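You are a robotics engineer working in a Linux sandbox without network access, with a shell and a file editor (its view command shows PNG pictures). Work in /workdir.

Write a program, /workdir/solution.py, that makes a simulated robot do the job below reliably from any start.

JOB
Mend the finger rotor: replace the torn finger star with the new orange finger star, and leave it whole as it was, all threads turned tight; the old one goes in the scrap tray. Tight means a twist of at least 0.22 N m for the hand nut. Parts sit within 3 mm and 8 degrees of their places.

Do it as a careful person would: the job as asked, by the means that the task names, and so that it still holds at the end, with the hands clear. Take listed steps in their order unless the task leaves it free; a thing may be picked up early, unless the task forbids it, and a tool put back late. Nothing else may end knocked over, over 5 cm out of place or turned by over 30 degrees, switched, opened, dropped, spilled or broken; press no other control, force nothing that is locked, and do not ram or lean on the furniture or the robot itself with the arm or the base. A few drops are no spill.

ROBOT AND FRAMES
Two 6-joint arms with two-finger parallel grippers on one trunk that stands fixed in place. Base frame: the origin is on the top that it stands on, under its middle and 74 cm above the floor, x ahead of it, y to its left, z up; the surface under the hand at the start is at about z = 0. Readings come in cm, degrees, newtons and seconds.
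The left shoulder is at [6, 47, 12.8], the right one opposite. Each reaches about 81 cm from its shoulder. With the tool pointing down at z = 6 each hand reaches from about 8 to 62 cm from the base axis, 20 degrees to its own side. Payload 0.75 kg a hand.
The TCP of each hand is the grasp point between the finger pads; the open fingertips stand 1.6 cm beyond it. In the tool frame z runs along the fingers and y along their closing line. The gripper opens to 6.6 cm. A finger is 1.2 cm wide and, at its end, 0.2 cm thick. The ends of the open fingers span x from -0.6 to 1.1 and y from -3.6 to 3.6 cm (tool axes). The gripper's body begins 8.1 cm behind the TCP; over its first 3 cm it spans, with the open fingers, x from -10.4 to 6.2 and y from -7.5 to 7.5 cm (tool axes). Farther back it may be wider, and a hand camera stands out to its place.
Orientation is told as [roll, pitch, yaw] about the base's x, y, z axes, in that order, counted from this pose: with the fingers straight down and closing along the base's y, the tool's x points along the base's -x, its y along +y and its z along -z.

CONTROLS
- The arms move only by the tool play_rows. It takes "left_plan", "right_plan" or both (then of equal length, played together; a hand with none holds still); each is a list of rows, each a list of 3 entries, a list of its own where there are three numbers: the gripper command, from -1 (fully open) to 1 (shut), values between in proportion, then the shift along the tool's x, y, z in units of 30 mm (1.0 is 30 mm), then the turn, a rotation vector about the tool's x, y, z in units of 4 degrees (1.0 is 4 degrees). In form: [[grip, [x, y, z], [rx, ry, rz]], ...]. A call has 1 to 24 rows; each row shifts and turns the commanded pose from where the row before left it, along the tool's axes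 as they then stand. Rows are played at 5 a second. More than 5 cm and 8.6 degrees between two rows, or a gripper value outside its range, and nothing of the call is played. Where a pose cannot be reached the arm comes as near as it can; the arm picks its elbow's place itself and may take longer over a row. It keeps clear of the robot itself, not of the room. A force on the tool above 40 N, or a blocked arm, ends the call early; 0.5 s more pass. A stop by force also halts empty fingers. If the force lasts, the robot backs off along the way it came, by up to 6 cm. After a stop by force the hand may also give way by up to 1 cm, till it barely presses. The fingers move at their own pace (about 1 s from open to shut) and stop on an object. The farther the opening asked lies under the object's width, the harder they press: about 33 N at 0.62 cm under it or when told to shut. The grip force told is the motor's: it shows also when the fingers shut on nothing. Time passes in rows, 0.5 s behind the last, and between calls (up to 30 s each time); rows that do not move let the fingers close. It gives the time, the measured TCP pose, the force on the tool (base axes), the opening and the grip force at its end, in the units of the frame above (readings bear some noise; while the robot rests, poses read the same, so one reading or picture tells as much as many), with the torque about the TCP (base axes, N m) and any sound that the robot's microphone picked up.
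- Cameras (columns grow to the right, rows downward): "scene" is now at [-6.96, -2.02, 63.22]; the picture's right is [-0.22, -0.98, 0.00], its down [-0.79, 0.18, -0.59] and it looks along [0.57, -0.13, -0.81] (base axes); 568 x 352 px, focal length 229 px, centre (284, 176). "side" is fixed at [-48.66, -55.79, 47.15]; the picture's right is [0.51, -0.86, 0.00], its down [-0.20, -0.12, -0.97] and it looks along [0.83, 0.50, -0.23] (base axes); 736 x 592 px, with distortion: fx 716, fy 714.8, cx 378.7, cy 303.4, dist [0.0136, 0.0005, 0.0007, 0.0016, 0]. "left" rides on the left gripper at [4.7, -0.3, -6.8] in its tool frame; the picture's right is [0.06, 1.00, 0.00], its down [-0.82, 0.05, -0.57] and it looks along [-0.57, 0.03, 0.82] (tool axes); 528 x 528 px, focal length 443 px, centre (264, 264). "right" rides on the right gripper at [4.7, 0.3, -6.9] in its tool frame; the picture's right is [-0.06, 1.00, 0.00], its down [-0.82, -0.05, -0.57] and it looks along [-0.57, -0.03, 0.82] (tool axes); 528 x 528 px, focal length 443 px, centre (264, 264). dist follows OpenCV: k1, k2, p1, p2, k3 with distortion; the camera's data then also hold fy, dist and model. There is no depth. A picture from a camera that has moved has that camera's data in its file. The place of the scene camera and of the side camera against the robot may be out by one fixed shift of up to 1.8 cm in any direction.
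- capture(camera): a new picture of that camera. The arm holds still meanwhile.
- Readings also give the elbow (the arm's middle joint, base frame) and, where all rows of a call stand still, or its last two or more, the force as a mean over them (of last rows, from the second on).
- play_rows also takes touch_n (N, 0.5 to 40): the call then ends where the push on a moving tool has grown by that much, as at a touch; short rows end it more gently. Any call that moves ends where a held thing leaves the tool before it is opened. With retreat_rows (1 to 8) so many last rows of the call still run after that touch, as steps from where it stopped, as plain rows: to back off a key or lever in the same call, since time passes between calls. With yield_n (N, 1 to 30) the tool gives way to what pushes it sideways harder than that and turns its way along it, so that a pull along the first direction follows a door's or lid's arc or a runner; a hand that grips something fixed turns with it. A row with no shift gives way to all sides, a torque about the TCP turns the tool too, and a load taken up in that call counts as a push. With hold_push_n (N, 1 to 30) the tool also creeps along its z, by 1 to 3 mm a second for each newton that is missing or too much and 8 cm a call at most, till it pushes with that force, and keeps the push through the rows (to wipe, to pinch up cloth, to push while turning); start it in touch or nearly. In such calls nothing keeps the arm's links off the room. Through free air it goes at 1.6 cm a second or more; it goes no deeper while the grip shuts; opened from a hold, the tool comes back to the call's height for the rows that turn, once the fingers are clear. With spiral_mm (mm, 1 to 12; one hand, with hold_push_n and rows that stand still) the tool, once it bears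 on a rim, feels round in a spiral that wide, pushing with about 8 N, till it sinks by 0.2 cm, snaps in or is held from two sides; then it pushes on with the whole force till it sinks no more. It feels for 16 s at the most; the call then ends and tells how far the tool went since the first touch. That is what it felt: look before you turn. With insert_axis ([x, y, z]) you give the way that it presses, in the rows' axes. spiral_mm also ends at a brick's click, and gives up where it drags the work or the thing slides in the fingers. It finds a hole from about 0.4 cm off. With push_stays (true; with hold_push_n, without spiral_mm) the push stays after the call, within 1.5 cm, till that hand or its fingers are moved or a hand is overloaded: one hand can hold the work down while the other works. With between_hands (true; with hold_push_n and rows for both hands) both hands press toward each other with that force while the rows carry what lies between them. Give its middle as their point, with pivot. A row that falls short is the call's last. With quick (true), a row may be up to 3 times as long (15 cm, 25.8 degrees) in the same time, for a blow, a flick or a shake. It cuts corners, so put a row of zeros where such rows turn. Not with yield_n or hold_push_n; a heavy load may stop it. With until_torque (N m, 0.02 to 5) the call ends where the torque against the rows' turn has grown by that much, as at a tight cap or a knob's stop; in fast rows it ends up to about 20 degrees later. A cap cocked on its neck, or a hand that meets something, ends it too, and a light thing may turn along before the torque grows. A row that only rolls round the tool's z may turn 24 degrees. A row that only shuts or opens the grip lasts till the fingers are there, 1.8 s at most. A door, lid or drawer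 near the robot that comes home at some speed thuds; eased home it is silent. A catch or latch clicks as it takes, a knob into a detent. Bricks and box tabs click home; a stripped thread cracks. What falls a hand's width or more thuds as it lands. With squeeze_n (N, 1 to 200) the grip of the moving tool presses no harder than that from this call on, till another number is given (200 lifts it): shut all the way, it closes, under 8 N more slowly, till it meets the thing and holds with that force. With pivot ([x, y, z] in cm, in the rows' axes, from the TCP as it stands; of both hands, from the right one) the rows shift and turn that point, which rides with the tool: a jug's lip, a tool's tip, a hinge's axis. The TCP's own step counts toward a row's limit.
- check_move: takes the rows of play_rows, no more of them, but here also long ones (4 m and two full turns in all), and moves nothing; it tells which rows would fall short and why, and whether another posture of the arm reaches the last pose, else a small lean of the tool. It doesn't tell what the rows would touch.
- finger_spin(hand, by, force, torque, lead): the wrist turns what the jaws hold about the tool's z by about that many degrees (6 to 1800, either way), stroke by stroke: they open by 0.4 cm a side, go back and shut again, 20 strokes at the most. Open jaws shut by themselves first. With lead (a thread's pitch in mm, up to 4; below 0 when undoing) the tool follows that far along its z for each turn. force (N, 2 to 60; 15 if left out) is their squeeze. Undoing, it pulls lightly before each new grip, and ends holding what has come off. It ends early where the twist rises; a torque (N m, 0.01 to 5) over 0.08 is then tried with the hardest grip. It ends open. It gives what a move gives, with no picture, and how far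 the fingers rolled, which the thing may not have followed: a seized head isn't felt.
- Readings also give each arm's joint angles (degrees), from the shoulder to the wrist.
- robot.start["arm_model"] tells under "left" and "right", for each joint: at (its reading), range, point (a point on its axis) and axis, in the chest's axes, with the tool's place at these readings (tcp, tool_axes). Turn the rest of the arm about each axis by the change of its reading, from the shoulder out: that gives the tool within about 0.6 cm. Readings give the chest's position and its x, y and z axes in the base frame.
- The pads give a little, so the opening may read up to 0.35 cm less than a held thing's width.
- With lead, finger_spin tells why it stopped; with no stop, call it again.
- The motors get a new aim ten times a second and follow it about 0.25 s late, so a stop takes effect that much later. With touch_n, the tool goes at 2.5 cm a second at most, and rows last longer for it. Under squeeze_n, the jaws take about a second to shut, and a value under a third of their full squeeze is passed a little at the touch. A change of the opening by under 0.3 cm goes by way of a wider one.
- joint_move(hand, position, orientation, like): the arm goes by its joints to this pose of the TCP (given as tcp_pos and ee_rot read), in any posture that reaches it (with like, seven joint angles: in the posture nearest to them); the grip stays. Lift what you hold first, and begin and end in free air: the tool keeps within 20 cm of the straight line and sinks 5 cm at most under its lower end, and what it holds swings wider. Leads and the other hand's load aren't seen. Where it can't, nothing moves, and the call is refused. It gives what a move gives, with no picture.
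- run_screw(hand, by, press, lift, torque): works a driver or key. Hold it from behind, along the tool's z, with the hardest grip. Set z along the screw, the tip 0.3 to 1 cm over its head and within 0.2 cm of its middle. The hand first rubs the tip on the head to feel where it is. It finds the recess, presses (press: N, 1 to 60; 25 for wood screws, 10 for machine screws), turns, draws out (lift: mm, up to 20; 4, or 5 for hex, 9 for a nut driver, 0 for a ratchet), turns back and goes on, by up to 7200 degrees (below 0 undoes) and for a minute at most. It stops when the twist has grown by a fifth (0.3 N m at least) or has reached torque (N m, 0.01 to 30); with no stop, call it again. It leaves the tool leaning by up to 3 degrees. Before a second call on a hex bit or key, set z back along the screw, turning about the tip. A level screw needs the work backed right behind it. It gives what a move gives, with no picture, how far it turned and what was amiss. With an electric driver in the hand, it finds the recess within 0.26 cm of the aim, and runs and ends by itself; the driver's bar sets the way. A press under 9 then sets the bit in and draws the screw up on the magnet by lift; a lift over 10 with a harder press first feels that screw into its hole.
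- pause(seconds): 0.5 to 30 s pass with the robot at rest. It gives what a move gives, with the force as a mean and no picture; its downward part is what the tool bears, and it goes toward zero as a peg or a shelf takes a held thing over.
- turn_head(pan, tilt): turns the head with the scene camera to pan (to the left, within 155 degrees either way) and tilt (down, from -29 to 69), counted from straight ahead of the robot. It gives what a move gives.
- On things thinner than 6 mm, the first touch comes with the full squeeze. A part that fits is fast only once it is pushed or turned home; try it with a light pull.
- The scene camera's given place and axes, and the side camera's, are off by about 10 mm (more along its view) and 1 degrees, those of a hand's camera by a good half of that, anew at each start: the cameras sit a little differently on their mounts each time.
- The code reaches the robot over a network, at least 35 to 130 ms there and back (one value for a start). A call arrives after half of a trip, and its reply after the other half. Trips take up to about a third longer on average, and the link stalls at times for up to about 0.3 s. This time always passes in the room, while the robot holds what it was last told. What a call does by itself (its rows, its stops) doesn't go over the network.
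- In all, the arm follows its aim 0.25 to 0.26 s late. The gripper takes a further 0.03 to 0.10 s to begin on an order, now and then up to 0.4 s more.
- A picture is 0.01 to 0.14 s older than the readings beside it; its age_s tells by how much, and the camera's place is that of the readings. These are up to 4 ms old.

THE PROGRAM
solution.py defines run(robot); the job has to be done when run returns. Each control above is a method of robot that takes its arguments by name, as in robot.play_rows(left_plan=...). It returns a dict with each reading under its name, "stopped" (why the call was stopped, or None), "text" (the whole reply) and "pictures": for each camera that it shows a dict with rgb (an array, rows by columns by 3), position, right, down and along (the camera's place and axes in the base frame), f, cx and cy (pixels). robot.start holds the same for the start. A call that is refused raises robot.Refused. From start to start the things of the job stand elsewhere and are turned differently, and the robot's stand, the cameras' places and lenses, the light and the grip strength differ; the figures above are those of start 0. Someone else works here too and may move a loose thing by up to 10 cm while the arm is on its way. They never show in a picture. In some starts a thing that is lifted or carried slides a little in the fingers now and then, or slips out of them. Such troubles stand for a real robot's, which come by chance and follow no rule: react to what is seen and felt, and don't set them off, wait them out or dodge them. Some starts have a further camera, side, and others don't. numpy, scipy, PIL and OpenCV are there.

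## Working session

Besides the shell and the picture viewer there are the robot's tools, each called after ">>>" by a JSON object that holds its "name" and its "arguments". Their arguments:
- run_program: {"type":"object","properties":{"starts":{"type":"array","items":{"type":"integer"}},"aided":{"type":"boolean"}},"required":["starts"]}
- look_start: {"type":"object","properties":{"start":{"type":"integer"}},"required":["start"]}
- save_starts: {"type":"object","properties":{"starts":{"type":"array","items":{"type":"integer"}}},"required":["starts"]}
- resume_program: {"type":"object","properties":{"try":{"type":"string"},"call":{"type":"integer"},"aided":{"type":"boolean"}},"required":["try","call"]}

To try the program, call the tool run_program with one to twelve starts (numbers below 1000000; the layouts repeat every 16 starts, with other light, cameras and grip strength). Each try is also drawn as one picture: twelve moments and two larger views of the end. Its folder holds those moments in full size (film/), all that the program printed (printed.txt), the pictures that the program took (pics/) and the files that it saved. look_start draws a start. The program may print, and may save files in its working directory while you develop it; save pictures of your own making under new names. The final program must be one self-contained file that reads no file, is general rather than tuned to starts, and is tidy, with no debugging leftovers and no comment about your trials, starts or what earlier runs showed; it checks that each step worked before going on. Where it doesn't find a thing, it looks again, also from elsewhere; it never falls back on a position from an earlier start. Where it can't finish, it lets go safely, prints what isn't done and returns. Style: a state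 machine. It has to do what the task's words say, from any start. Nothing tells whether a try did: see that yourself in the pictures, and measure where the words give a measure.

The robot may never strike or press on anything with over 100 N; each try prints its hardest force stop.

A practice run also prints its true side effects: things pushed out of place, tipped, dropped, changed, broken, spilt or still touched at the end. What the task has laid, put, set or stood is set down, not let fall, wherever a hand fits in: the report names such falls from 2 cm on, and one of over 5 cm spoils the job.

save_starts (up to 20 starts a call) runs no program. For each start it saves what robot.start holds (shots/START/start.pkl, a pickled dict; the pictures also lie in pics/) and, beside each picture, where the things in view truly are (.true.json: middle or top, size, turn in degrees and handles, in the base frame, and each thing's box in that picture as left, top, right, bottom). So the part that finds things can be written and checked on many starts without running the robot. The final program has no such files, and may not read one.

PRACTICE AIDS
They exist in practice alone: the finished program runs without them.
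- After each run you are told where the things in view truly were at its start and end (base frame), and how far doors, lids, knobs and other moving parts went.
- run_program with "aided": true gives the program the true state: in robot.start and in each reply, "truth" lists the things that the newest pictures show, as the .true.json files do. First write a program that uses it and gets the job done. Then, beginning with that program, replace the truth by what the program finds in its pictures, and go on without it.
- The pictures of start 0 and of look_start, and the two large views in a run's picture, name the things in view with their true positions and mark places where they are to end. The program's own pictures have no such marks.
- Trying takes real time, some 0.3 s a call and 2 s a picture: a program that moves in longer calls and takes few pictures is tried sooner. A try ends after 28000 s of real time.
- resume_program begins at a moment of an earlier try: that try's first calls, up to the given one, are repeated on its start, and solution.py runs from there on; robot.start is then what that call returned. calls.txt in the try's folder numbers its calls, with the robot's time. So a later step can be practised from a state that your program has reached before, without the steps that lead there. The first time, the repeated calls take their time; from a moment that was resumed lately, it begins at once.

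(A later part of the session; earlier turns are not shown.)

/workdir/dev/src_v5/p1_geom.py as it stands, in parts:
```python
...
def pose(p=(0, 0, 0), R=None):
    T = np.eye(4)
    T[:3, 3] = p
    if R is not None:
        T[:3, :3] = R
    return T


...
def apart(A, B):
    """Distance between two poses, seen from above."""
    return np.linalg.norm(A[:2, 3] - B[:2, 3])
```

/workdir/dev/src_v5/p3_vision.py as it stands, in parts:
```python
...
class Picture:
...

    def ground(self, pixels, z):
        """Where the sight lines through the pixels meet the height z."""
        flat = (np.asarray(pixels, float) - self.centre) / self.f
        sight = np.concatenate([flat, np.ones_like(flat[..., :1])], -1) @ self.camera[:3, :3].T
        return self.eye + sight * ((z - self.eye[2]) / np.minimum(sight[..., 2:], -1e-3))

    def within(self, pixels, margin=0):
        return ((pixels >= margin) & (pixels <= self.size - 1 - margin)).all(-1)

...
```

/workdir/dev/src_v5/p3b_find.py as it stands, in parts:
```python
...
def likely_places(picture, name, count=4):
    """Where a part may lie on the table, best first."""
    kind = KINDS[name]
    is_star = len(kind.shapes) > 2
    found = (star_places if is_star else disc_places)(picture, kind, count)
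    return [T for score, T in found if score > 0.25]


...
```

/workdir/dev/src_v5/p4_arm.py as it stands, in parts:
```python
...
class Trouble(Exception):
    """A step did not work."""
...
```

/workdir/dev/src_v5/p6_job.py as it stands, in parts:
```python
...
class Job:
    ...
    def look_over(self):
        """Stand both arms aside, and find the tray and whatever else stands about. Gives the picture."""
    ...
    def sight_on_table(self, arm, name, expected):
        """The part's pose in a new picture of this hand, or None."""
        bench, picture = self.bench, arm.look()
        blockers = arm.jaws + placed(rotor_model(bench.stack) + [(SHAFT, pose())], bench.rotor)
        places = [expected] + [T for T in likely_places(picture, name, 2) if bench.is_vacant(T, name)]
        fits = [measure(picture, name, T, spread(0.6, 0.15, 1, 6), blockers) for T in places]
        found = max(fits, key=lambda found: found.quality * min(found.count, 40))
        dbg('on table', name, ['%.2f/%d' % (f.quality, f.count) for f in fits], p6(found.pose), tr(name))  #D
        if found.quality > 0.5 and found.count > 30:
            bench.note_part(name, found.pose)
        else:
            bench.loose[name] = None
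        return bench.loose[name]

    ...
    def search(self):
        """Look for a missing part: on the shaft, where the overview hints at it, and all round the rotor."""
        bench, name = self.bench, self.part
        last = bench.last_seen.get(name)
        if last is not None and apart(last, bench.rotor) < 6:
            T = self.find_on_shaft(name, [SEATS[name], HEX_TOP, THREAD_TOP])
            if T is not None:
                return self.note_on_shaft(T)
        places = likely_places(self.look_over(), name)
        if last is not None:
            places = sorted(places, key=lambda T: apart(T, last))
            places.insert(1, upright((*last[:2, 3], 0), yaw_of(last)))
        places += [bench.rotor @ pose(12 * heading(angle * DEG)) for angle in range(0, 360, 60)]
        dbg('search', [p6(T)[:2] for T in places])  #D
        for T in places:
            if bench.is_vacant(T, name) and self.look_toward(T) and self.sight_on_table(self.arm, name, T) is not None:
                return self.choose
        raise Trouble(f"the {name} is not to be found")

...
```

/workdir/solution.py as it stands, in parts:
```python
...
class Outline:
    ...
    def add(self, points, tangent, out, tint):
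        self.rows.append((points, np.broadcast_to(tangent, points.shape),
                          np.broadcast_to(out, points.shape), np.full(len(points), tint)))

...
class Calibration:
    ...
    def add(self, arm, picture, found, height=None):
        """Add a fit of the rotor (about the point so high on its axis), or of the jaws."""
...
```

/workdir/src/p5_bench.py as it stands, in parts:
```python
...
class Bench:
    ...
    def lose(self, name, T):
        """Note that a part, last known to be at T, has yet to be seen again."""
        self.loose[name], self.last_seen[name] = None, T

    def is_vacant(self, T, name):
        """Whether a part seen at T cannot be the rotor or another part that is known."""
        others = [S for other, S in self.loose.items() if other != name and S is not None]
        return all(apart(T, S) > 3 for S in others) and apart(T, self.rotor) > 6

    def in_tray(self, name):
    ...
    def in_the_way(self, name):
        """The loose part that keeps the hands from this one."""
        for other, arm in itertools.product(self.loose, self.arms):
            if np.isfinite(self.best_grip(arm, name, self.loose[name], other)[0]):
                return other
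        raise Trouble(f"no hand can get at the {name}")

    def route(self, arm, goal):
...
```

```bash
cd /workdir; ls runs/020_start38; tail -75 runs/020_start38/notes.txt | cut -c1-220; python3 - <<'E'
import pickle
for run in ('019_start38','020_start38'):
    L=pickle.load(open(f'runs/{run}/log.pkl','rb'))
    last=None
    for k,(n,kw,r) in enumerate(L):
        if k<330: continue
        for t in r.get('truth',[]) or []:
            if t['name']=='hand nut':
                cur=(t['centre'],t['yaw'])
                if cur!=last: print(run,k,n,cur)
                last=cur
E
```

```text
calls.txt
film
film.png
log.pkl
notes.txt
pics
printed.txt
solution.py
[405]    .  l 3  t 632.4 [22.85, 4.9, 21.14] [1.9, -2.8, -170.5] F [-2.4, 5.6, -6.0] T [-0.44, -0.19, -0.77] w 4.02 32.5  
[406]    .  l 1  t 633.2 [22.89, 4.9, 21.15] [1.8, -2.7, -169.4] F [5.6, -5.7, 3.1] T [0.1, 0.07, -0.81] w 4.02 33.1  
[407]    .  l 3  t 634.3 [22.89, 4.9, 21.15] [1.9, -2.7, -169.3] F [4.6, -7.6, 4.2] T [0.39, 0.18, -0.72] w 4.02 32.8  
[408]    .  l 1  t 635.1 [22.9, 4.9, 21.18] [1.8, -2.7, -168.5] F [2.1, -2.4, 0.4] T [0.06, -0.06, -0.84] w 4.02 33.5  
[409]    .  l 3  t 636.3 [22.9, 4.91, 21.18] [1.8, -2.8, -168.3] F [3.6, -2.9, 0.1] T [0.0, -0.09, -0.76] w 4.02 33.3  
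[410]    .  l 1  t 637.0 [22.92, 4.92, 21.18] [1.8, -2.8, -167.4] F [-0.4, 4.9, -5.4] T [-0.32, -0.12, -0.79] w 4.06 32.7  
[411]    .  l 3  t 638.2 [22.92, 4.92, 21.18] [1.8, -2.8, -167.1] F [-1.1, 5.5, -6.9] T [-0.5, -0.2, -0.76] w 4.06 33.1  
[412]    .  l 1  t 639.0 [22.95, 4.92, 21.18] [1.7, -2.8, -166.2] F [4.6, -2.0, -0.4] T [-0.1, -0.06, -0.77] w 4.06 33.6  
[413]    .  l 3  t 640.2 [22.95, 4.92, 21.18] [1.7, -2.8, -166.0] F [1.8, 2.7, 0.3] T [-0.13, -0.11, -0.74] w 4.06 33.1  
[414]    .  l 1  t 641.0 [23.0, 4.92, 21.14] [1.7, -2.8, -165.3] F [1.0, 2.6, -0.4] T [-0.1, -0.1, -0.7] w 4.06 33.3  
[415]    .  l 3  t 642.1 [23.0, 4.92, 21.14] [1.7, -2.8, -165.1] F [2.3, 1.7, -0.1] T [-0.08, -0.12, -0.66] w 4.06 32.6  
[416]    .  l 1  t 642.9 [23.03, 4.93, 21.14] [1.6, -2.8, -164.2] F [1.2, 3.0, -0.4] T [-0.21, -0.13, -0.68] w 4.06 33.1  
[417]    .  l 3  t 644.1 [23.03, 4.93, 21.14] [1.6, -2.9, -164.0] F [1.8, 2.0, -0.8] T [-0.09, -0.17, -0.63] w 4.06 33.0  
[418]    .  l 1  t 644.8 [23.03, 4.96, 21.16] [1.5, -2.8, -163.1] F [0.4, 2.3, 0.1] T [-0.3, -0.17, -0.62] w 4.06 33.4  
[419]    .  l 3  t 646.0 [23.04, 4.96, 21.16] [1.5, -2.9, -162.9] F [0.7, 1.7, 0.0] T [-0.03, -0.08, -0.63] w 4.06 32.8  
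[420]    .  l 1  t 646.7 [23.07, 4.98, 21.16] [1.5, -2.9, -161.8] F [2.8, 0.9, -0.2] T [-0.22, -0.08, -0.68] w 4.06 33.0  
[421]    .  l 3  t 647.9 [23.08, 4.98, 21.16] [1.5, -2.9, -161.6] F [3.1, -1.4, 1.1] T [-0.21, -0.11, -0.6] w 4.06 33.1  
[422]    .  l 1  t 648.7 [23.14, 4.99, 21.16] [1.4, -2.9, -160.0] F [2.1, 2.2, 0.1] T [-0.26, -0.11, -0.23] w 4.06 32.1  
[423]    .  l 3  t 649.8 [23.14, 5.0, 21.16] [1.3, -2.8, -159.5] F [5.3, -6.2, 1.5] T [0.46, 0.26, -0.46] w 4.06 33.2  
[424]    .  l 1  t 650.6 [23.15, 5.01, 21.15] [1.3, -2.8, -159.4] F [1.8, 1.9, -0.6] T [-0.16, -0.19, -0.53] w 4.06 32.9  
[425]    .  l 3  t 651.7 [23.15, 5.01, 21.15] [1.3, -2.8, -159.4] F [1.9, 1.9, 0.5] T [-0.42, -0.3, -0.48] w 4.06 32.6  
[426]    .  l 1  t 652.5 [23.16, 5.02, 21.15] [1.3, -2.8, -158.7] F [3.6, 2.6, -0.1] T [-0.31, -0.14, -0.67] w 4.02 33.0  
[427]    .  l 3  t 653.6 [23.17, 5.02, 21.15] [1.2, -2.8, -158.6] F [3.2, -0.1, 0.5] T [-0.01, -0.02, -0.64] w 4.02 33.5  
[428]    .  l 1  t 654.4 [23.17, 5.02, 21.15] [1.2, -2.8, -158.3] F [3.1, 2.0, 0.3] T [-0.1, -0.06, -0.82] w 4.02 33.2  
[429]    .  l 3  t 655.6 [23.17, 5.03, 21.15] [1.2, -2.8, -158.1] F [3.3, 0.6, -0.9] T [-0.03, -0.03, -0.8] w 4.02 33.3  
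[430]    .  l 1  t 656.4 [23.24, 5.09, 21.15] [1.0, -2.7, -155.9] F [2.7, 5.1, -0.9] T [-0.39, -0.04, -0.47] w 4.02 33.4  
[431]    .  l 3  t 657.5 [23.25, 5.1, 21.15] [1.0, -2.7, -155.5] F [1.9, 4.5, 0.8] T [-0.31, -0.1, -0.38] w 3.98 32.7  
[432]    .  l 1  t 658.3 [23.26, 5.11, 21.15] [0.9, -2.7, -154.9] F [3.1, 4.1, 0.4] T [-0.35, -0.07, -0.44] w 3.98 33.0  
[433]    .  l 3  t 659.4 [23.27, 5.12, 21.15] [0.9, -2.7, -154.8] F [2.4, 3.1, 0.7] T [-0.2, -0.11, -0.4] w 3.98 32.9  
[434]    .  l 1  t 660.2 [23.29, 5.14, 21.15] [0.8, -2.6, -153.6] F [-0.7, 8.7, -3.5] T [-0.43, -0.11, -0.48] w 3.98 33.3  
[435]    .  l 3  t 661.4 [23.27, 5.15, 21.18] [0.8, -2.6, -153.5] F [0.7, 7.3, -2.8] T [-0.38, -0.15, -0.43] w 3.98 33.0  
[436]    .  l 1  t 662.3 [23.29, 5.16, 21.18] [0.7, -2.6, -152.9] F [3.7, 1.1, 1.5] T [-0.14, -0.04, -0.48] w 3.98 32.9  
[437]    .  l 3  t 663.4 [23.29, 5.16, 21.18] [0.7, -2.6, -152.8] F [5.0, -1.8, 0.2] T [0.43, 0.1, -0.44] w 3.94 33.0  
[438]    .  l 1  t 664.2 [23.31, 5.17, 21.18] [0.7, -2.6, -152.2] F [3.4, 1.2, 3.2] T [-0.19, -0.02, -0.55] w 3.94 33.0  
[439]    .  l 3  t 665.4 [23.31, 5.18, 21.18] [0.7, -2.6, -152.0] F [5.3, -2.2, 1.0] T [0.38, 0.09, -0.58] w 3.94 32.7  
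[440]    .  l 1  t 666.1 [23.34, 5.19, 21.15] [0.7, -2.6, -151.4] F [4.9, 0.8, 2.2] T [-0.17, -0.04, -0.58] w 3.94 32.9  
[441]    .  l 3  t 667.3 [23.34, 5.19, 21.15] [0.7, -2.6, -151.1] F [7.4, -2.9, 2.9] T [0.21, 0.08, -0.6] w 3.94 33.3  
[442]    .  l 1  t 668.0 [23.36, 5.21, 21.15] [0.7, -2.6, -150.4] F [6.7, -1.8, 3.8] T [0.03, 0.13, -0.64] w 3.94 33.0  
[443]    .  l 3  t 669.2 [23.37, 5.22, 21.15] [0.7, -2.6, -150.0] F [7.5, -3.6, 2.5] T [0.33, 0.1, -0.6] w 3.94 32.5  
[444]    .  l 1  t 670.0 [23.39, 5.23, 21.15] [0.6, -2.6, -149.3] F [3.6, 4.4, -0.2] T [-0.25, -0.02, -0.57] w 3.94 32.7  
[445]    .  l 3  t 671.1 [23.39, 5.24, 21.15] [0.6, -2.6, -149.1] F [6.1, 2.5, 0.7] T [0.12, 0.12, -0.58] w 3.94 33.0  
[446]    .  l 1  t 671.9 [23.41, 5.24, 21.16] [0.6, -2.5, -148.4] F [4.7, 4.1, -0.6] T [-0.28, 0.04, -0.63] w 3.94 33.2  
[447]    .  l 3  t 673.1 [23.41, 5.24, 21.16] [0.6, -2.5, -148.2] F [4.4, 1.7, -0.9] T [0.07, 0.03, -0.62] w 3.94 33.2  
[448]    .  l 1  t 673.8 [23.43, 5.26, 21.16] [0.5, -2.4, -147.4] F [5.2, 3.0, 0.5] T [-0.19, 0.03, -0.66] w 3.94 33.1  
[449]    .  l 3  t 675.0 [23.44, 5.27, 21.16] [0.5, -2.4, -147.0] F [6.1, 0.7, 0.8] T [0.1, 0.09, -0.63] w 3.94 33.4  
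[450]    .  l 1  t 675.8 [23.45, 5.28, 21.16] [0.5, -2.5, -146.5] F [3.9, 4.9, -0.3] T [-0.22, -0.21, -0.64] w 3.94 32.7  
[451]    .  l 3  t 676.9 [23.46, 5.28, 21.16] [0.5, -2.5, -146.4] F [3.9, 4.0, 0.3] T [0.0, -0.18, -0.61] w 3.94 32.1  
[452]    .  l 1  t 677.7 [23.49, 5.31, 21.15] [0.4, -2.4, -145.2] F [5.7, 1.9, 1.3] T [-0.24, 0.01, -0.66] w 3.94 33.0  
[453]    .  l 3  t 678.8 [23.49, 5.32, 21.15] [0.4, -2.4, -145.1] F [6.2, -0.9, 1.8] T [0.25, 0.22, -0.64] w 3.94 33.5  
[454]    .  l 1  t 679.6 [23.52, 5.36, 21.15] [0.3, -2.4, -143.8] F [2.9, 4.8, -0.2] T [-0.19, -0.23, -0.39] w 3.9 32.9  
[455]    .  l 3  t 680.8 [23.51, 5.37, 21.13] [0.3, -2.4, -143.6] F [3.5, 7.4, -0.4] T [-0.36, -0.13, -0.55] w 3.9 33.8  
[456]    .  l 1  t 681.5 [23.51, 5.37, 21.13] [0.3, -2.4, -143.5] F [2.7, 7.3, 0.5] T [-0.38, -0.1, -0.64] w 3.9 32.6  
[457]    .  l 3  t 682.7 [23.51, 5.37, 21.13] [0.2, -2.4, -143.4] F [3.9, 6.8, 0.8] T [-0.16, 0.05, -0.74] w 3.9 32.9  
[458]    .  l 1  t 683.4 [23.52, 5.38, 21.13] [0.2, -2.4, -143.1] F [2.9, 7.2, 0.6] T [-0.33, -0.28, -0.86] w 3.9 33.5  
[459]    .  l 3  t 684.6 [23.52, 5.38, 21.13] [0.2, -2.4, -143.0] F [4.5, 6.6, 1.2] T [-0.13, -0.12, -0.83] w 3.9 32.6  
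[460]    .  l 1  t 685.4 [23.52, 5.39, 21.13] [0.2, -2.4, -142.8] F [1.8, 9.2, -1.4] T [-0.28, -0.3, -0.96] w 3.9 33.1  
[461]    .  l 3  t 686.5 [23.52, 5.39, 21.12] [0.1, -2.4, -142.6] F [2.1, 9.3, -2.3] T [-0.43, -0.42, -0.97] w 3.9 33.2  
[462]    .  l 1  t 687.5 [22.9, 5.07, 21.18] [-0.1, -3.2, -139.1] F [-0.9, 1.6, -0.9] T [0.22, 0.05, 0.05] w 5.77 0.0  
[463]    .  l 1  t 688.2 [22.88, 5.09, 21.24] [-0.2, -3.2, -138.2] F [-2.8, 7.4, -5.2] T [-0.15, -0.16, 0.0] w 5.77 0.1  
[464]    .  l 3  t 689.4 [22.88, 5.07, 21.27] [-0.1, -3.2, -138.2] F [-1.4, 5.3, -3.7] T [-0.08, -0.07, -0.03] w 5.77 0.0  
[465]    .  l 1  t 690.1 [22.88, 5.06, 21.28] [-0.2, -3.2, -137.2] F [-1.6, 4.7, -3.6] T [-0.09, -0.1, -0.03] w 5.77 0.1  
[466]    .  l 3  t 691.3 [22.89, 5.03, 21.32] [-0.1, -3.3, -137.2] F [-1.5, 4.8, -4.1] T [-0.06, -0.09, -0.03] w 5.77 0.0  
[467]    .  l 1  t 692.1 [22.89, 5.02, 21.34] [-0.1, -3.3, -136.4] F [-0.2, 2.0, -1.8] T [0.16, 0.02, -0.04] w 5.77 0.0  
[468]    .  l 3  t 693.2 [22.89, 5.01, 21.35] [-0.1, -3.3, -136.4] F [-0.4, 1.1, -1.7] T [0.11, 0.02, -0.06] w 5.77 0.1  
[469]    .  l 1  t 694.0 [22.89, 4.99, 21.35] [-0.1, -3.3, -135.5] F [2.3, -4.1, 1.8] T [0.18, 0.0, -0.03] w 5.77 0.0  
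[470]    .  l 3  t 695.2 [22.89, 4.99, 21.35] [-0.1, -3.3, -135.5] F [1.7, -3.2, 2.8] T [0.2, 0.05, -0.06] w 5.77 0.0  
[471]    .  l 1  t 695.9 [22.89, 4.98, 21.35] [-0.2, -3.3, -134.5] F [1.8, -3.0, 2.3] T [0.23, 0.0, -0.01] w 5.77 0.1  
[472]    .  l 3  t 697.1 [22.88, 4.98, 21.35] [-0.2, -3.3, -134.4] F [1.3, -2.7, 1.3] T [0.15, 0.01, -0.03] w 5.77 0.2  
[473]    .  l 1  t 697.9 [22.88, 4.97, 21.33] [-0.2, -3.3, -133.5] F [1.8, -3.5, 1.4] T [0.2, 0.03, -0.06] w 5.77 0.1  
[474]    .  l 3  t 699.0 [22.88, 4.97, 21.33] [-0.2, -3.3, -133.5] F [0.3, -3.0, 1.8] T [0.19, 0.08, -0.04] w 5.77 0.0  
[475]    .  l 1  t 699.8 [22.88, 4.96, 21.33] [-0.2, -3.4, -132.6] F [1.7, -3.4, 1.0] T [0.19, 0.01, 0.0] w 5.77 0.2  
[476]    .  l 3  t 700.9 [22.87, 4.96, 21.33] [-0.2, -3.4, -132.4] F [1.1, -3.3, 0.4] T [0.21, 0.03, -0.01] w 5.77 0.1  
[477]    .  l 1  t 701.7 [22.87, 4.95, 21.33] [-0.2, -3.4, -131.5] F [1.3, -3.0, 1.6] T [0.19, 0.06, -0.03] w 5.77 0.1  
[478]    .  l 3  t 702.9 [22.87, 4.95, 21.33] [-0.2, -3.4, -131.5] F [2.0, -3.3, 1.9] T [0.19, 0.0, -0.02] w 5.77 0.0  
[478] real 392 s, cpu 23 s
019_start38 330 play_rows ([23.5, 5.0, 20.2], 43.0)
019_start38 331 play_rows ([23.5, 5.0, 20.2], 42.0)
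019_start38 336 play_rows ([23.5, 5.0, 20.0], 104.0)
019_start38 337 play_rows ([23.5, 5.0, 20.0], 103.0)
019_start38 340 play_rows ([23.5, 5.0, 20.0], 106.0)
019_start38 342 play_rows ([23.5, 5.0, 19.9], 168.0)
019_start38 346 play_rows ([23.5, 5.0, 19.9], 171.0)
019_start38 348 play_rows ([23.5, 5.0, 19.7], -126.0)
019_start38 354 play_rows ([23.5, 5.0, 19.7], 140.0)
019_start38 355 play_rows ([23.5, 5.0, 19.6], 46.0)
019_start38 356 play_rows ([23.5, 5.0, 19.6], -49.0)
019_start38 357 play_rows ([23.5, 5.0, 19.6], -65.0)
019_start38 362 play_rows ([23.5, 5.0, 19.5], -159.0)
019_start38 363 play_rows ([23.5, 5.0, 19.5], 108.0)
020_start38 330 play_rows ([23.5, 5.0, 20.2], 43.0)
020_start38 331 play_rows ([23.5, 5.0, 20.2], 42.0)
020_start38 336 play_rows ([23.5, 5.0, 20.0], 104.0)
020_start38 337 play_rows ([23.5, 5.0, 20.0], 103.0)
020_start38 340 play_rows ([23.5, 5.0, 20.0], 106.0)
020_start38 342 play_rows ([23.5, 5.0, 19.9], 168.0)
020_start38 346 play_rows ([23.5, 5.0, 19.9], 171.0)
020_start38 348 play_rows ([23.5, 5.0, 19.7], -126.0)
020_start38 354 play_rows ([23.5, 5.0, 19.7], 140.0)
020_start38 355 play_rows ([23.5, 5.0, 19.6], 46.0)
020_start38 356 play_rows ([23.5, 5.0, 19.6], -49.0)
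020_start38 357 play_rows ([23.5, 5.0, 19.6], -65.0)
020_start38 362 play_rows ([23.5, 5.0, 19.5], -159.0)
020_start38 363 play_rows ([23.5, 5.0, 19.5], 108.0)
020_start38 405 play_rows ([23.5, 5.0, 19.5], 109.0)
020_start38 435 play_rows ([23.5, 5.0, 19.5], 110.0)
```

```bash
cd /workdir; grep -n -E '^\[(35[5-9]|36[0-9]|37[0-4])\]' runs/019_start38/notes.txt | cut -c1-260; grep -h "wound" runs/01[5-9]_*/notes.txt | cut -c1-60 | paste - - - ; grep -n -E '^\[(38[0-9]|39[0-9]|40[0-4])\]' runs/020_start38/notes.txt | cut -c1-200
```

```text
464:[355]    .  l 24 {'until_torque': 0.15} t 537.3 [22.88, 4.95, 21.61] [-1.0, -2.8, -118.4] F [-2.1, 5.5, 1.1] T [-0.07, -0.24, 0.03] w 3.98 32.9  
465:[356]    .  l 24 {'until_torque': 0.15} t 542.6 [22.88, 4.88, 21.56] [2.9, -0.8, 147.0] F [-1.6, 3.5, 1.7] T [-0.24, 0.09, 0.05] w 3.98 32.8  
466:[357]    .  l 4 {'until_torque': 0.15} t 544.0 [22.87, 4.87, 21.56] [3.1, 0.1, 130.9] F [0.7, -0.1, 6.9] T [0.02, 0.05, 0.07] w 3.98 33.3  
467:[358]    .  l 1  t 545.0 [22.89, 4.88, 21.55] [2.9, 0.1, 130.7] F [-1.3, 5.2, -1.9] T [-0.1, 0.03, 0.05] w 5.77 0.1  
468:[359]    .  l 13  t 548.1 [22.81, 4.84, 21.5] [1.5, 2.7, 69.9] F [-2.3, 4.6, -0.9] T [0.01, -0.04, 0.02] w 5.77 0.0  
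469:[360]    .  l 1  t 549.3 [22.83, 4.86, 21.5] [1.5, 2.5, 70.7] F [-2.5, 7.9, -0.5] T [-0.26, 0.05, 0.0] w 3.98 33.1  
470:[361]    .  l 3  t 550.4 [22.83, 4.85, 21.49] [1.5, 2.5, 70.8] F [-1.0, 2.0, 6.9] T [0.08, -0.1, -0.03] w 3.98 33.2  
471:[362]    .  l 24 {'until_torque': 0.15} t 556.0 [22.83, 4.91, 21.43] [-2.4, 1.4, -23.8] F [-2.4, 3.0, 4.9] T [-0.24, -0.17, 0.11] w 3.98 32.9  
472:[363]    .  l 24 {'until_torque': 0.15} t 561.8 [22.88, 4.92, 21.39] [-1.3, -2.4, -117.1] F [-1.2, 4.2, -1.5] T [-0.29, -0.17, 0.06] w 3.98 33.2 STOP stopped in row 24 (left hand): the torque grew by the amount asked; the commanded pose is now the measured
473:[364]    .  l 1  t 562.5 [22.88, 4.92, 21.38] [-1.3, -2.4, -117.1] F [0.9, -5.1, 6.8] T [0.27, -0.05, 0.4] w 3.98 33.3  
474:[365]    .  l 3  t 563.7 [22.88, 4.92, 21.38] [-1.3, -2.4, -117.2] F [0.9, -4.7, 5.4] T [0.27, -0.19, 0.36] w 3.98 33.2  
475:[366]    .  l 1  t 564.5 [22.87, 4.92, 21.38] [-1.4, -2.5, -117.6] F [-2.2, -0.1, 0.2] T [0.03, -0.1, 0.62] w 3.98 32.9  
476:[367]    .  l 3  t 565.6 [22.87, 4.92, 21.38] [-1.4, -2.6, -117.7] F [-1.4, 0.2, -0.4] T [-0.02, -0.16, 0.61] w 3.98 32.9  
477:[367] wound up to 0.61 counted 18.40
478:[368]    .  l 1  t 566.6 [22.81, 5.02, 21.42] [-1.5, -2.4, -120.0] F [-3.6, 5.0, -2.3] T [0.01, -0.04, 0.03] w 5.77 0.1  
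479:[369]    .  l 4  t 568.0 [22.85, 5.2, 24.97] [-1.2, -2.4, -120.5] F [-6.0, 11.6, -7.5] T [-0.21, -0.06, 0.03] w 5.77 0.0  
480:[370] on shaft hand nut q 0.72 68 [ -0.04   0.03  18.34   0.85  -0.62 -40.42]
481:[370] rotor q 0.73 348 [-0.    0.03 -0.07  0.01  0.08 -0.2 ]
482:[370] STATE choose hand nut left
483:[370] STATE finish hand nut left
484:[371]    .  l 24  t 573.7 [28.77, 39.89, 27.89] [-3.2, -2.1, -18.0] F [6.9, -2.9, 3.5] T [-0.03, -0.21, 0.0] w 5.77 0.0  
485:[372]    .  l 5  t 575.3 [30.1, 45.79, 27.98] [-3.7, -0.9, -0.9] F [-6.9, -0.4, -7.3] T [-0.03, -0.16, 0.0] w 5.77 0.1  
486:[374] look over [ 29.65 -34.68  -0.01   0.01   0.     1.48] [ 50.2 -10.4   0.    0.    0.    0. ] 42
487:[374] real 1236 s, cpu 33 s
[399] wound up to 0.57 counted 18.40	[414] wound up to 0.72 counted 18.40	[412] wound up to 0.59 counted 18.40
[401] wound up to 0.58 counted 18.40	[416] wound up to 0.45 counted 18.40	[383] wound up to 0.50 counted 18.40
[416] wound up to 0.66 counted 18.40	[380] wound up to 0.48 counted 18.40	[382] wound up to 0.48 counted 18.40
[396] wound up to 0.45 counted 18.40	[414] wound up to 0.59 counted 18.40	[414] wound up to 0.64 counted 18.40
[403] wound up to 0.47 counted 18.40	[408] wound up to 0.68 counted 18.40	[386] wound up to 0.52 counted 18.40
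[383] wound up to 0.49 counted 18.40	[361] wound up to 0.71 counted 18.40	[410] wound up to 0.46 counted 18.40
[450] wound up to 0.52 counted 18.40	[443] wound up to 0.69 counted 18.40	[392] wound up to 0.47 counted 18.40
[399] wound up to 0.49 counted 18.40	[367] wound up to 0.61 counted 18.40	[381] wound up to 0.57 counted 18.40
[471] wound up to 0.66 counted 18.40		
195:[380]    .  l 1  t 608.1 [22.86, 4.91, 21.14] [2.2, -2.6, -179.3] F [5.0, -10.4, 4.5] T [0.62, 0.15, -0.02] w 3.98 33.0  
196:[381]    .  l 3  t 609.3 [22.86, 4.91, 21.13] [2.2, -2.6, -179.3] F [-0.2, -1.7, -1.0] T [-0.07, -0.09, 0.01] w 3.98 32.9  
197:[382]    .  l 1  t 610.1 [22.86, 4.91, 21.13] [2.2, -2.6, -179.2] F [1.1, -1.4, -0.5] T [0.14, -0.05, -0.19] w 3.98 32.8  
198:[383]    .  l 3  t 611.2 [22.86, 4.91, 21.13] [2.2, -2.6, -179.2] F [0.5, -1.5, 0.1] T [0.11, 0.01, -0.2] w 3.98 33.2  
199:[384]    .  l 1  t 612.0 [22.86, 4.91, 21.13] [2.2, -2.7, -179.1] F [1.9, -4.6, 2.0] T [0.17, 0.07, -0.44] w 3.98 32.7  
200:[385]    .  l 3  t 613.1 [22.86, 4.91, 21.13] [2.2, -2.7, -179.0] F [3.1, -5.4, 1.5] T [0.28, 0.05, -0.39] w 3.98 33.4  
201:[386]    .  l 1  t 613.9 [22.85, 4.91, 21.13] [2.2, -2.7, -178.5] F [0.6, -3.6, 0.0] T [-0.05, -0.05, -0.54] w 3.98 33.2  
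202:[387]    .  l 3  t 615.1 [22.84, 4.91, 21.13] [2.2, -2.7, -178.4] F [2.1, -2.9, -0.2] T [0.07, 0.08, -0.48] w 3.98 33.3  
203:[388]    .  l 1  t 615.8 [22.83, 4.9, 21.13] [2.2, -2.7, -177.8] F [1.8, -3.2, 0.5] T [0.08, 0.0, -0.53] w 3.98 32.9  
204:[389]    .  l 3  t 617.0 [22.83, 4.9, 21.13] [2.2, -2.7, -177.6] F [2.1, -3.3, -0.4] T [0.28, 0.09, -0.57] w 3.98 33.3  
205:[390]    .  l 1  t 617.8 [22.82, 4.9, 21.13] [2.2, -2.8, -177.0] F [0.4, 0.7, 0.0] T [-0.05, 0.0, -0.65] w 3.98 33.2  
206:[391]    .  l 3  t 618.9 [22.82, 4.9, 21.13] [2.1, -2.8, -176.8] F [0.9, 2.4, -0.5] T [-0.18, 0.05, -0.64] w 3.98 33.1  
207:[392]    .  l 1  t 619.7 [22.81, 4.9, 21.13] [2.1, -2.8, -176.2] F [-0.2, 1.6, -0.4] T [-0.11, 0.11, -0.74] w 3.98 32.7  
208:[393]    .  l 3  t 620.9 [22.82, 4.9, 21.13] [2.1, -2.8, -176.0] F [-1.2, 2.4, -0.4] T [-0.04, 0.05, -0.73] w 3.98 33.1  
209:[394]    .  l 1  t 621.6 [22.82, 4.89, 21.14] [2.1, -2.8, -175.6] F [3.2, -3.9, 0.8] T [0.17, 0.13, -0.78] w 3.98 33.6  
210:[395]    .  l 3  t 622.8 [22.81, 4.89, 21.14] [2.1, -2.8, -175.4] F [2.2, -3.6, 1.6] T [-0.02, 0.09, -0.74] w 3.98 33.2  
211:[396]    .  l 1  t 623.5 [22.83, 4.89, 21.14] [2.1, -2.8, -174.7] F [3.1, -3.4, 0.3] T [0.07, 0.16, -0.84] w 3.98 32.9  
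212:[397]    .  l 3  t 624.7 [22.83, 4.89, 21.14] [2.1, -2.8, -174.5] F [3.3, -3.9, 1.1] T [0.27, 0.17, -0.78] w 3.98 32.7  
213:[398]    .  l 1  t 625.5 [22.85, 4.89, 21.14] [2.1, -2.7, -173.9] F [2.8, -4.5, 0.4] T [0.14, 0.18, -0.85] w 3.98 32.7  
214:[399]    .  l 3  t 626.6 [22.85, 4.89, 21.14] [2.1, -2.7, -173.7] F [3.1, -4.2, 0.8] T [0.15, 0.18, -0.82] w 3.98 32.8  
215:[400]    .  l 1  t 627.4 [22.88, 4.89, 21.14] [2.0, -2.7, -172.8] F [4.4, -6.5, 1.9] T [0.14, 0.16, -0.88] w 3.98 32.8  
216:[401]    .  l 3  t 628.6 [22.88, 4.89, 21.14] [2.0, -2.6, -172.6] F [4.3, -5.9, 2.1] T [0.31, 0.19, -0.83] w 3.98 33.4  
217:[402]    .  l 1  t 629.3 [22.89, 4.9, 21.14] [2.0, -2.7, -172.2] F [2.6, -2.2, -0.6] T [-0.04, -0.04, -0.88] w 3.98 33.3  
218:[403]    .  l 3  t 630.5 [22.89, 4.9, 21.14] [2.0, -2.7, -172.0] F [3.1, -3.2, 0.2] T [0.17, -0.01, -0.85] w 3.98 33.2  
219:[404]    .  l 1  t 631.3 [22.86, 4.9, 21.14] [1.9, -2.7, -170.7] F [-1.5, 5.7, -6.8] T [-0.24, -0.11, -0.79] w 4.02 33.5  
```

```bash
cd /workdir; python3 - <<'E'
import re
def sub(path, old, new):
    s=open(path).read(); assert s.count(old)==1, (path, old, s.count(old)); open(path,'w').write(s.replace(old,new))
sub('src/p6_job.py', "found = max(fits, key=lambda found: found.quality * min(found.count, 40))",
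    "found = max(fits, key=lambda found: found.quality * min(found.count / 40, 1) - apart(found.pose, expected) / 100)")
sub('src/p5_bench.py', '''        """Whether a part seen at T cannot be the rotor or another part that is known."""
        others = [S for other, S in self.loose.items() if other != name and S is not None]
        return all(apart(T, S) > 3 for S in others) and apart(T, self.rotor) > 6
''', '''        """Whether a part seen at T cannot be the rotor, the robot or another part that is known."""
        taken = [(S, 3) for other, S in self.loose.items() if other != name and S is not None]
        taken += [(self.rotor, 6), (pose(), 6)] + [(pose(arm.chain.shoulder), 13) for arm in self.arms]
        return all(apart(T, S) > radius for S, radius in taken)
''')
sub('src/p6_job.py', "places = likely_places(self.look_over(), name)\n", "places = likely_places(self.look_over(), name, 8)\n")
sub('src/p5_bench.py', '''                return other
        raise Trouble(f"no hand can get at the {name}")''', '''                return other
        self.lose(name, self.loose[name])
        raise Trouble(f"no hand can get at the {name}")''')
E
awk 'length > 120 && !/#D$/ {print FILENAME": "FNR": "length}' src/*.py; cat dev/t11.py | head -120
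```

```text
src/p6_job.py: 154: 121
"""dry run of the planning: the real state machine with perfect arms and eyes"""
exec(open('/workdir/dev/lib.py').read())
import warnings; warnings.simplefilter('error',RuntimeWarning)
class R:
    class Refused(Exception): pass
def dbg(*a): pass
def tr(n): return ''
def put(arm,T): arm.q=arm.aim=arm.joints_for(T)
Arm.move=lambda s,T,step=0: put(s,T)
Arm.glide=lambda s,ps: [put(s,T) for T in ps[-1:]]
Arm.settle=lambda *a,**k: None
def _jaws(s,o): s.opening=max(o,KINDS[job.part].width)
Arm.set_jaws=_jaws
Arm.touch_down=lambda s,h: s.carry_to(h,1)
class Dry(Job):
    def look_over(s): s.stand_aside()
    def overviews(s): yield pic
    def sight_on_table(s,arm,name,T): s.bench.note_part(name,T); return T
    def sight_on_shaft(s,arm,name,h): return s.bench.rotor@pose(h[0]*UP)
    def sight_rotor(s,*a): return s.bench.rotor
    def check_load(s,arm): s.needs_new_grip|=sits_askew(arm)
    def unscrew(s): s.lift_off_shaft(s.grip_on_shaft(way=1)); return s.deliver
    def screw_on(s): s.offer_to_shaft(s.arm,-1); s.let_go(s.arm); s.arm.move(at_height(s.arm.tool,CLEAR_OF_SHAFT)); s.bench.stack.append(NUT); s.tight=True; return s.choose
    def set_down(s,arm,st):
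        out.append('%s %s>%d,%d'%(arm.load[:3],arm.side[0],*st[:2,3].round())); Job.set_down(s,arm,st)
    def pick_up(s):
        if HEM and s.part==HEM[0] and not hasattr(s,'hemmed'):
            s.hemmed=1; G=s.bench.loose.get(HEM[1],s.bench.rotor); s.bench.note_part(s.part,at_height(G@pose(float(HEM[2])*heading(float(HEM[3])*DEG)),0)); out.append('HEM %s'%[round(s.bench.best_grip(a,s.part,s.bench.loose[s.part])[0],1) for a in s.arms])
        if s.part in('new star','torn star'): out.append('get %s %s'%(s.part[:3],['%.1f'%s.bench.best_grip(a,s.part,s.bench.loose[s.part])[0] for a in s.arms]))
        return Job.pick_up(s)
    def survey(s): return s.choose
_print=print
import os; HEM=os.environ.get('HEM','').split(',') if os.environ.get('HEM') else None
for s in sys.argv[1:]:
    s,*mv=s.split(':'); s=int(s)
    r=R(); r.start=d=pickle.load(open(f'shots/{s}/start.pkl','rb')); pic=Picture(d['pictures']['scene'],Picture.told_pose(d['pictures']['scene']))
    job=Dry(r); b=job.bench
    f=find_rotor(pic); rot=pose((23.5,0 if s==3 else 5,0))
    f2=fit(pic,rotor_model(TORN),shifted(rot,f[:3,3]-rot[:3,3]),spread(1.5,1.5,1,1),(3,2,2),height=8)
    pic.camera=rot@inv(f2.pose)@pic.camera; b.rotor=rot; b.tray=find_tray(pic); b.leaflet=find_leaflet(pic); b.map_clutter(pic); b.note_part('new star',likely_places(pic,'new star')[0])
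    if mv: b.note_part('new star',shifted(b.loose['new star'],(*map(float,mv),0)))
    out=['new at %d,%d'%tuple(b.loose['new star'][:2,3].round())]; t=time.time()
    print=lambda *a: out.append(' '.join(map(str,a))[:60].replace('The rotor is mended, its nut is tight and the torn star lies','OK'))
    job.run()
    _print(s,' | '.join(o for o in out if HEM or o[:3] not in('han','pre','gre','spa')).replace("'",''),'%.1f'%(time.time()-t),flush=True)
```

```bash
cd /workdir; python3 - <<'E'
def sub(path, old, new):
    s=open(path).read(); assert s.count(old)==1, (path, old, s.count(old)); open(path,'w').write(s.replace(old,new))
sub('src/p6_job.py', "found = max(fits, key=lambda found: found.quality * min(found.count / 40, 1) - apart(found.pose, expected) / 100)",
    "found = max(fits, key=lambda each: each.quality * min(each.count / 40, 1) - apart(each.pose, expected) / 100)")
E
cat > dev/final.sh <<'E'
#!/bin/bash
cd /workdir; cat src/p*.py | grep -v '#D$' > solution.py; python3 -m py_compile solution.py
awk 'length > 120 {print "long: " FNR": "length}' solution.py; grep -n -E 'dbg|[^a-z_]tr\(|[^a-z_]d6\(|[^a-z_]p6\(|truth|open\(' solution.py; wc -l solution.py
E
chmod +x dev/final.sh; dev/final.sh; cat dev/lib.py | head -20; python3 dev/t11.py 0 1 3; HEM="spacer,green star,5.5,30" python3 dev/t11.py 0; HEM="spacer,rotor,8.5,180" python3 dev/t11.py 0 2>&1 | tail -5 | cut -c1-900
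```

```text
1856 solution.py
import glob,pickle,sys,time
from PIL import Image
for _f in sorted(glob.glob('/workdir/src/p*.py')): exec(compile(open(_f).read(),_f,'exec'))
np.set_printoptions(precision=2, suppress=True, linewidth=200)
def d6(A, B): return difference(A, B) * [1, 1, 1, 1 / DEG, 1 / DEG, 1 / DEG]
def p6(T): return d6(T, pose())
def overlay(shot,pic,model,blockers=(),scale=2,col=(0,255,255),im=None):
    if im is None: im=cv2.resize(shot['rgb'],None,fx=scale,fy=scale,interpolation=cv2.INTER_CUBIC)
    for uv in pic.project(outline(model,pic.eye,blockers)[0]):
        if np.abs(uv).max()<3000: cv2.circle(im,tuple(np.rint(((uv+0.5)*scale-0.5)*16).astype(int).tolist()),18,col,-1,cv2.LINE_AA,4)
    return im
def sheet(ims,cols,path):
    h=max(i.shape[0] for i in ims); w=max(i.shape[1] for i in ims); rows=-(-len(ims)//cols)
    out=np.zeros((rows*h,cols*w,3),np.uint8)
    for k,i in enumerate(ims): out[k//cols*h:k//cols*h+i.shape[0],k%cols*w:k%cols*w+i.shape[1]]=i
    Image.fromarray(out).save(path)
0 new at 33,-9 | tor l>12,-10 | get tor [2.8, 2.4] | tor r>30,-35 | get new [-4.3, 2.7] | new r>12,-10 | get new [2.7, 2.6] | OK 6.1
1 new at 23,-9 | tor l>39,42 | get new [-1.5, 2.0] | new r>12,-10 | get new [2.5, 2.9] | get tor [2.8, -inf] | tor l>12,-10 | get tor [2.6, 1.8] | tor r>29,-35 | OK 7.6
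3 new at 35,-7 | tor l>10,10 | get tor [1.6, 1.3] | tor r>29,-40 | get new [-inf, -0.2] | new r>41,0 | get new [0.2, 0.3] | new l>45,31 | get new [2.9, -inf] | OK 13.3
0 new at 33,-9 | han l>27,26 | pre l>15,25 | gre l>39,24 | spa l>27,38 | tor l>12,-10 | get tor [2.8, 2.4] | tor r>30,-35 | get new [-4.3, 2.7] | new r>12,-10 | get new [2.7, 2.6] | HEM [np.float64(-inf), np.float64(-inf)] | gre l>29,38 | OK 7.1
    found = (star_places if is_star else disc_places)(picture, kind, count)
  File "/workdir/src/p3b_find.py", line 61, in disc_places
    grey = cv2.GaussianBlur(picture.rgb.mean(2), (0, 0), 0.6)
                            ^^^^^^^^^^^
AttributeError: 'NoneType' object has no attribute 'rgb'
```

```bash
cd /workdir; cat > dev/lint.py <<'E'
"""poor man's lint: names defined and never used, names used and never defined, unused locals/args"""
import ast, builtins, collections, sys
src=open('/workdir/solution.py').read(); tree=ast.parse(src)
loads=collections.Counter(); attrs=collections.Counter()
for n in ast.walk(tree):
    if isinstance(n,ast.Name) and isinstance(n.ctx,ast.Load): loads[n.id]+=1
    if isinstance(n,ast.Attribute) and isinstance(n.ctx,ast.Load): attrs[n.attr]+=1
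top=set()
for n in tree.body:
    if isinstance(n,(ast.FunctionDef,ast.ClassDef)): top.add(n.name)
    elif isinstance(n,ast.Assign): top|={m.id for t in n.targets for m in ast.walk(t) if isinstance(m,ast.Name)}
    elif isinstance(n,(ast.Import,ast.ImportFrom)): top|={a.asname or a.name for a in n.names}
print('unused top', [t for t in top if not loads[t]])
for c in [n for n in tree.body if isinstance(n,ast.ClassDef)]:
    names={m.name for m in c.body if isinstance(m,ast.FunctionDef)}|{x.id for m in c.body if isinstance(m,ast.Assign) for t in m.targets for x in ast.walk(t) if isinstance(x,ast.Name)}
    names|={m.attr for m in ast.walk(c) if isinstance(m,ast.Attribute) and isinstance(m.ctx,ast.Store)}
    u=[n for n in names if not attrs[n] and not loads[n] and not n.startswith('__')]
    if u: print('unused in',c.name,u)
def funcs(body):
    for n in body:
        if isinstance(n,ast.FunctionDef): yield n
        elif isinstance(n,ast.ClassDef): yield from funcs(n.body)
for f in funcs(tree.body):
    st={m.id for m in ast.walk(f) if isinstance(m,ast.Name) and isinstance(m.ctx,ast.Store)}|{m.arg for m in ast.walk(f) if isinstance(m,ast.arg)}|{m.name for m in ast.walk(f) if isinstance(m,(ast.FunctionDef,ast.ExceptHandler)) and m is not f and m.name}
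    ld={m.id for m in ast.walk(f) if isinstance(m,ast.Name) and isinstance(m.ctx,ast.Load)}
    if st-ld-{'_','self'}: print('unused local',f.name,st-ld-{'_','self'})
    und=ld-st-top-set(dir(builtins))
    if und: print('UNDEFINED',f.name,und)
E
python3 dev/lint.py
```

```text
unused top []
unused in Picture ['ground']
UNDEFINED __init__ {'TIP'}
unused local edges {'eye'}
```

```bash
cd /workdir; python3 - <<'E'
def sub(path, old, new):
    s=open(path).read(); assert s.count(old)==1, (path, old, s.count(old)); open(path,'w').write(s.replace(old,new))
s=open('src/p3_vision.py').read()
a=s.index('    def ground('); b=s.index('    def within(')
open('src/p3_vision.py','w').write(s[:a]+s[b:])
E
grep -n "ground" src/*.py; dev/final.sh; python3 dev/lint.py; rm -rf dev/src_v6; cp -r src dev/src_v6; grep -n -B3 -A3 '^# ----' solution.py | grep -c . ; python3 - <<'E'
import re
s=open('/workdir/solution.py').read()
for m in re.finditer(r'\n*# -----[^\n]*\n+',s): print(repr(m.group(0)[:6]), repr(m.group(0)[-20:]))
print(len(re.findall(r'\n\n\n\n',s)), repr(s[-60:]))
E
```

```text
1850 solution.py
unused top []
UNDEFINED __init__ {'TIP'}
unused local edges {'eye'}
55
'\n\n# --' '--------- geometry\n\n'
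'\n\n\n# -' '------------ shapes\n'
'\n# ---' '------------ vision\n'
'\n\n\n# -' '----------- finders\n'
'\n\n\n# -' '------------- arms\n\n'
'\n\n\n\n\n#' '------------ bench\n\n'
'\n\n\n# -' '-------------- job\n\n'
1 '\n        return None\n\n\ndef run(robot):\n    Job(robot).run()\n'
```

```bash
cd /workdir; python3 - <<'E'
import glob
fs=sorted(glob.glob('src/p*.py'))
for k,f in enumerate(fs):
    s=open(f).read().strip('\n')+'\n'
    open(f,'w').write(('\n\n' if k else '')+s)
E
dev/final.sh; python3 - <<'E'
import re
s=open('/workdir/solution.py').read()
for m in re.finditer(r'\n*# -----[^\n]*\n+',s): print(repr(m.group(0)[:6]), repr(m.group(0)[-20:]))
E
rm -rf dev/src_v6; cp -r src dev/src_v6; cp solution.py dev/final_v6.py
```

```text
1850 solution.py
'\n\n# --' '--------- geometry\n\n'
'\n\n\n# -' '------------ shapes\n'
'\n\n\n# -' '------------ vision\n'
'\n\n\n# -' '----------- finders\n'
'\n\n\n# -' '------------- arms\n\n'
'\n\n\n# -' '------------ bench\n\n'
'\n\n\n# -' '-------------- job\n\n'
```

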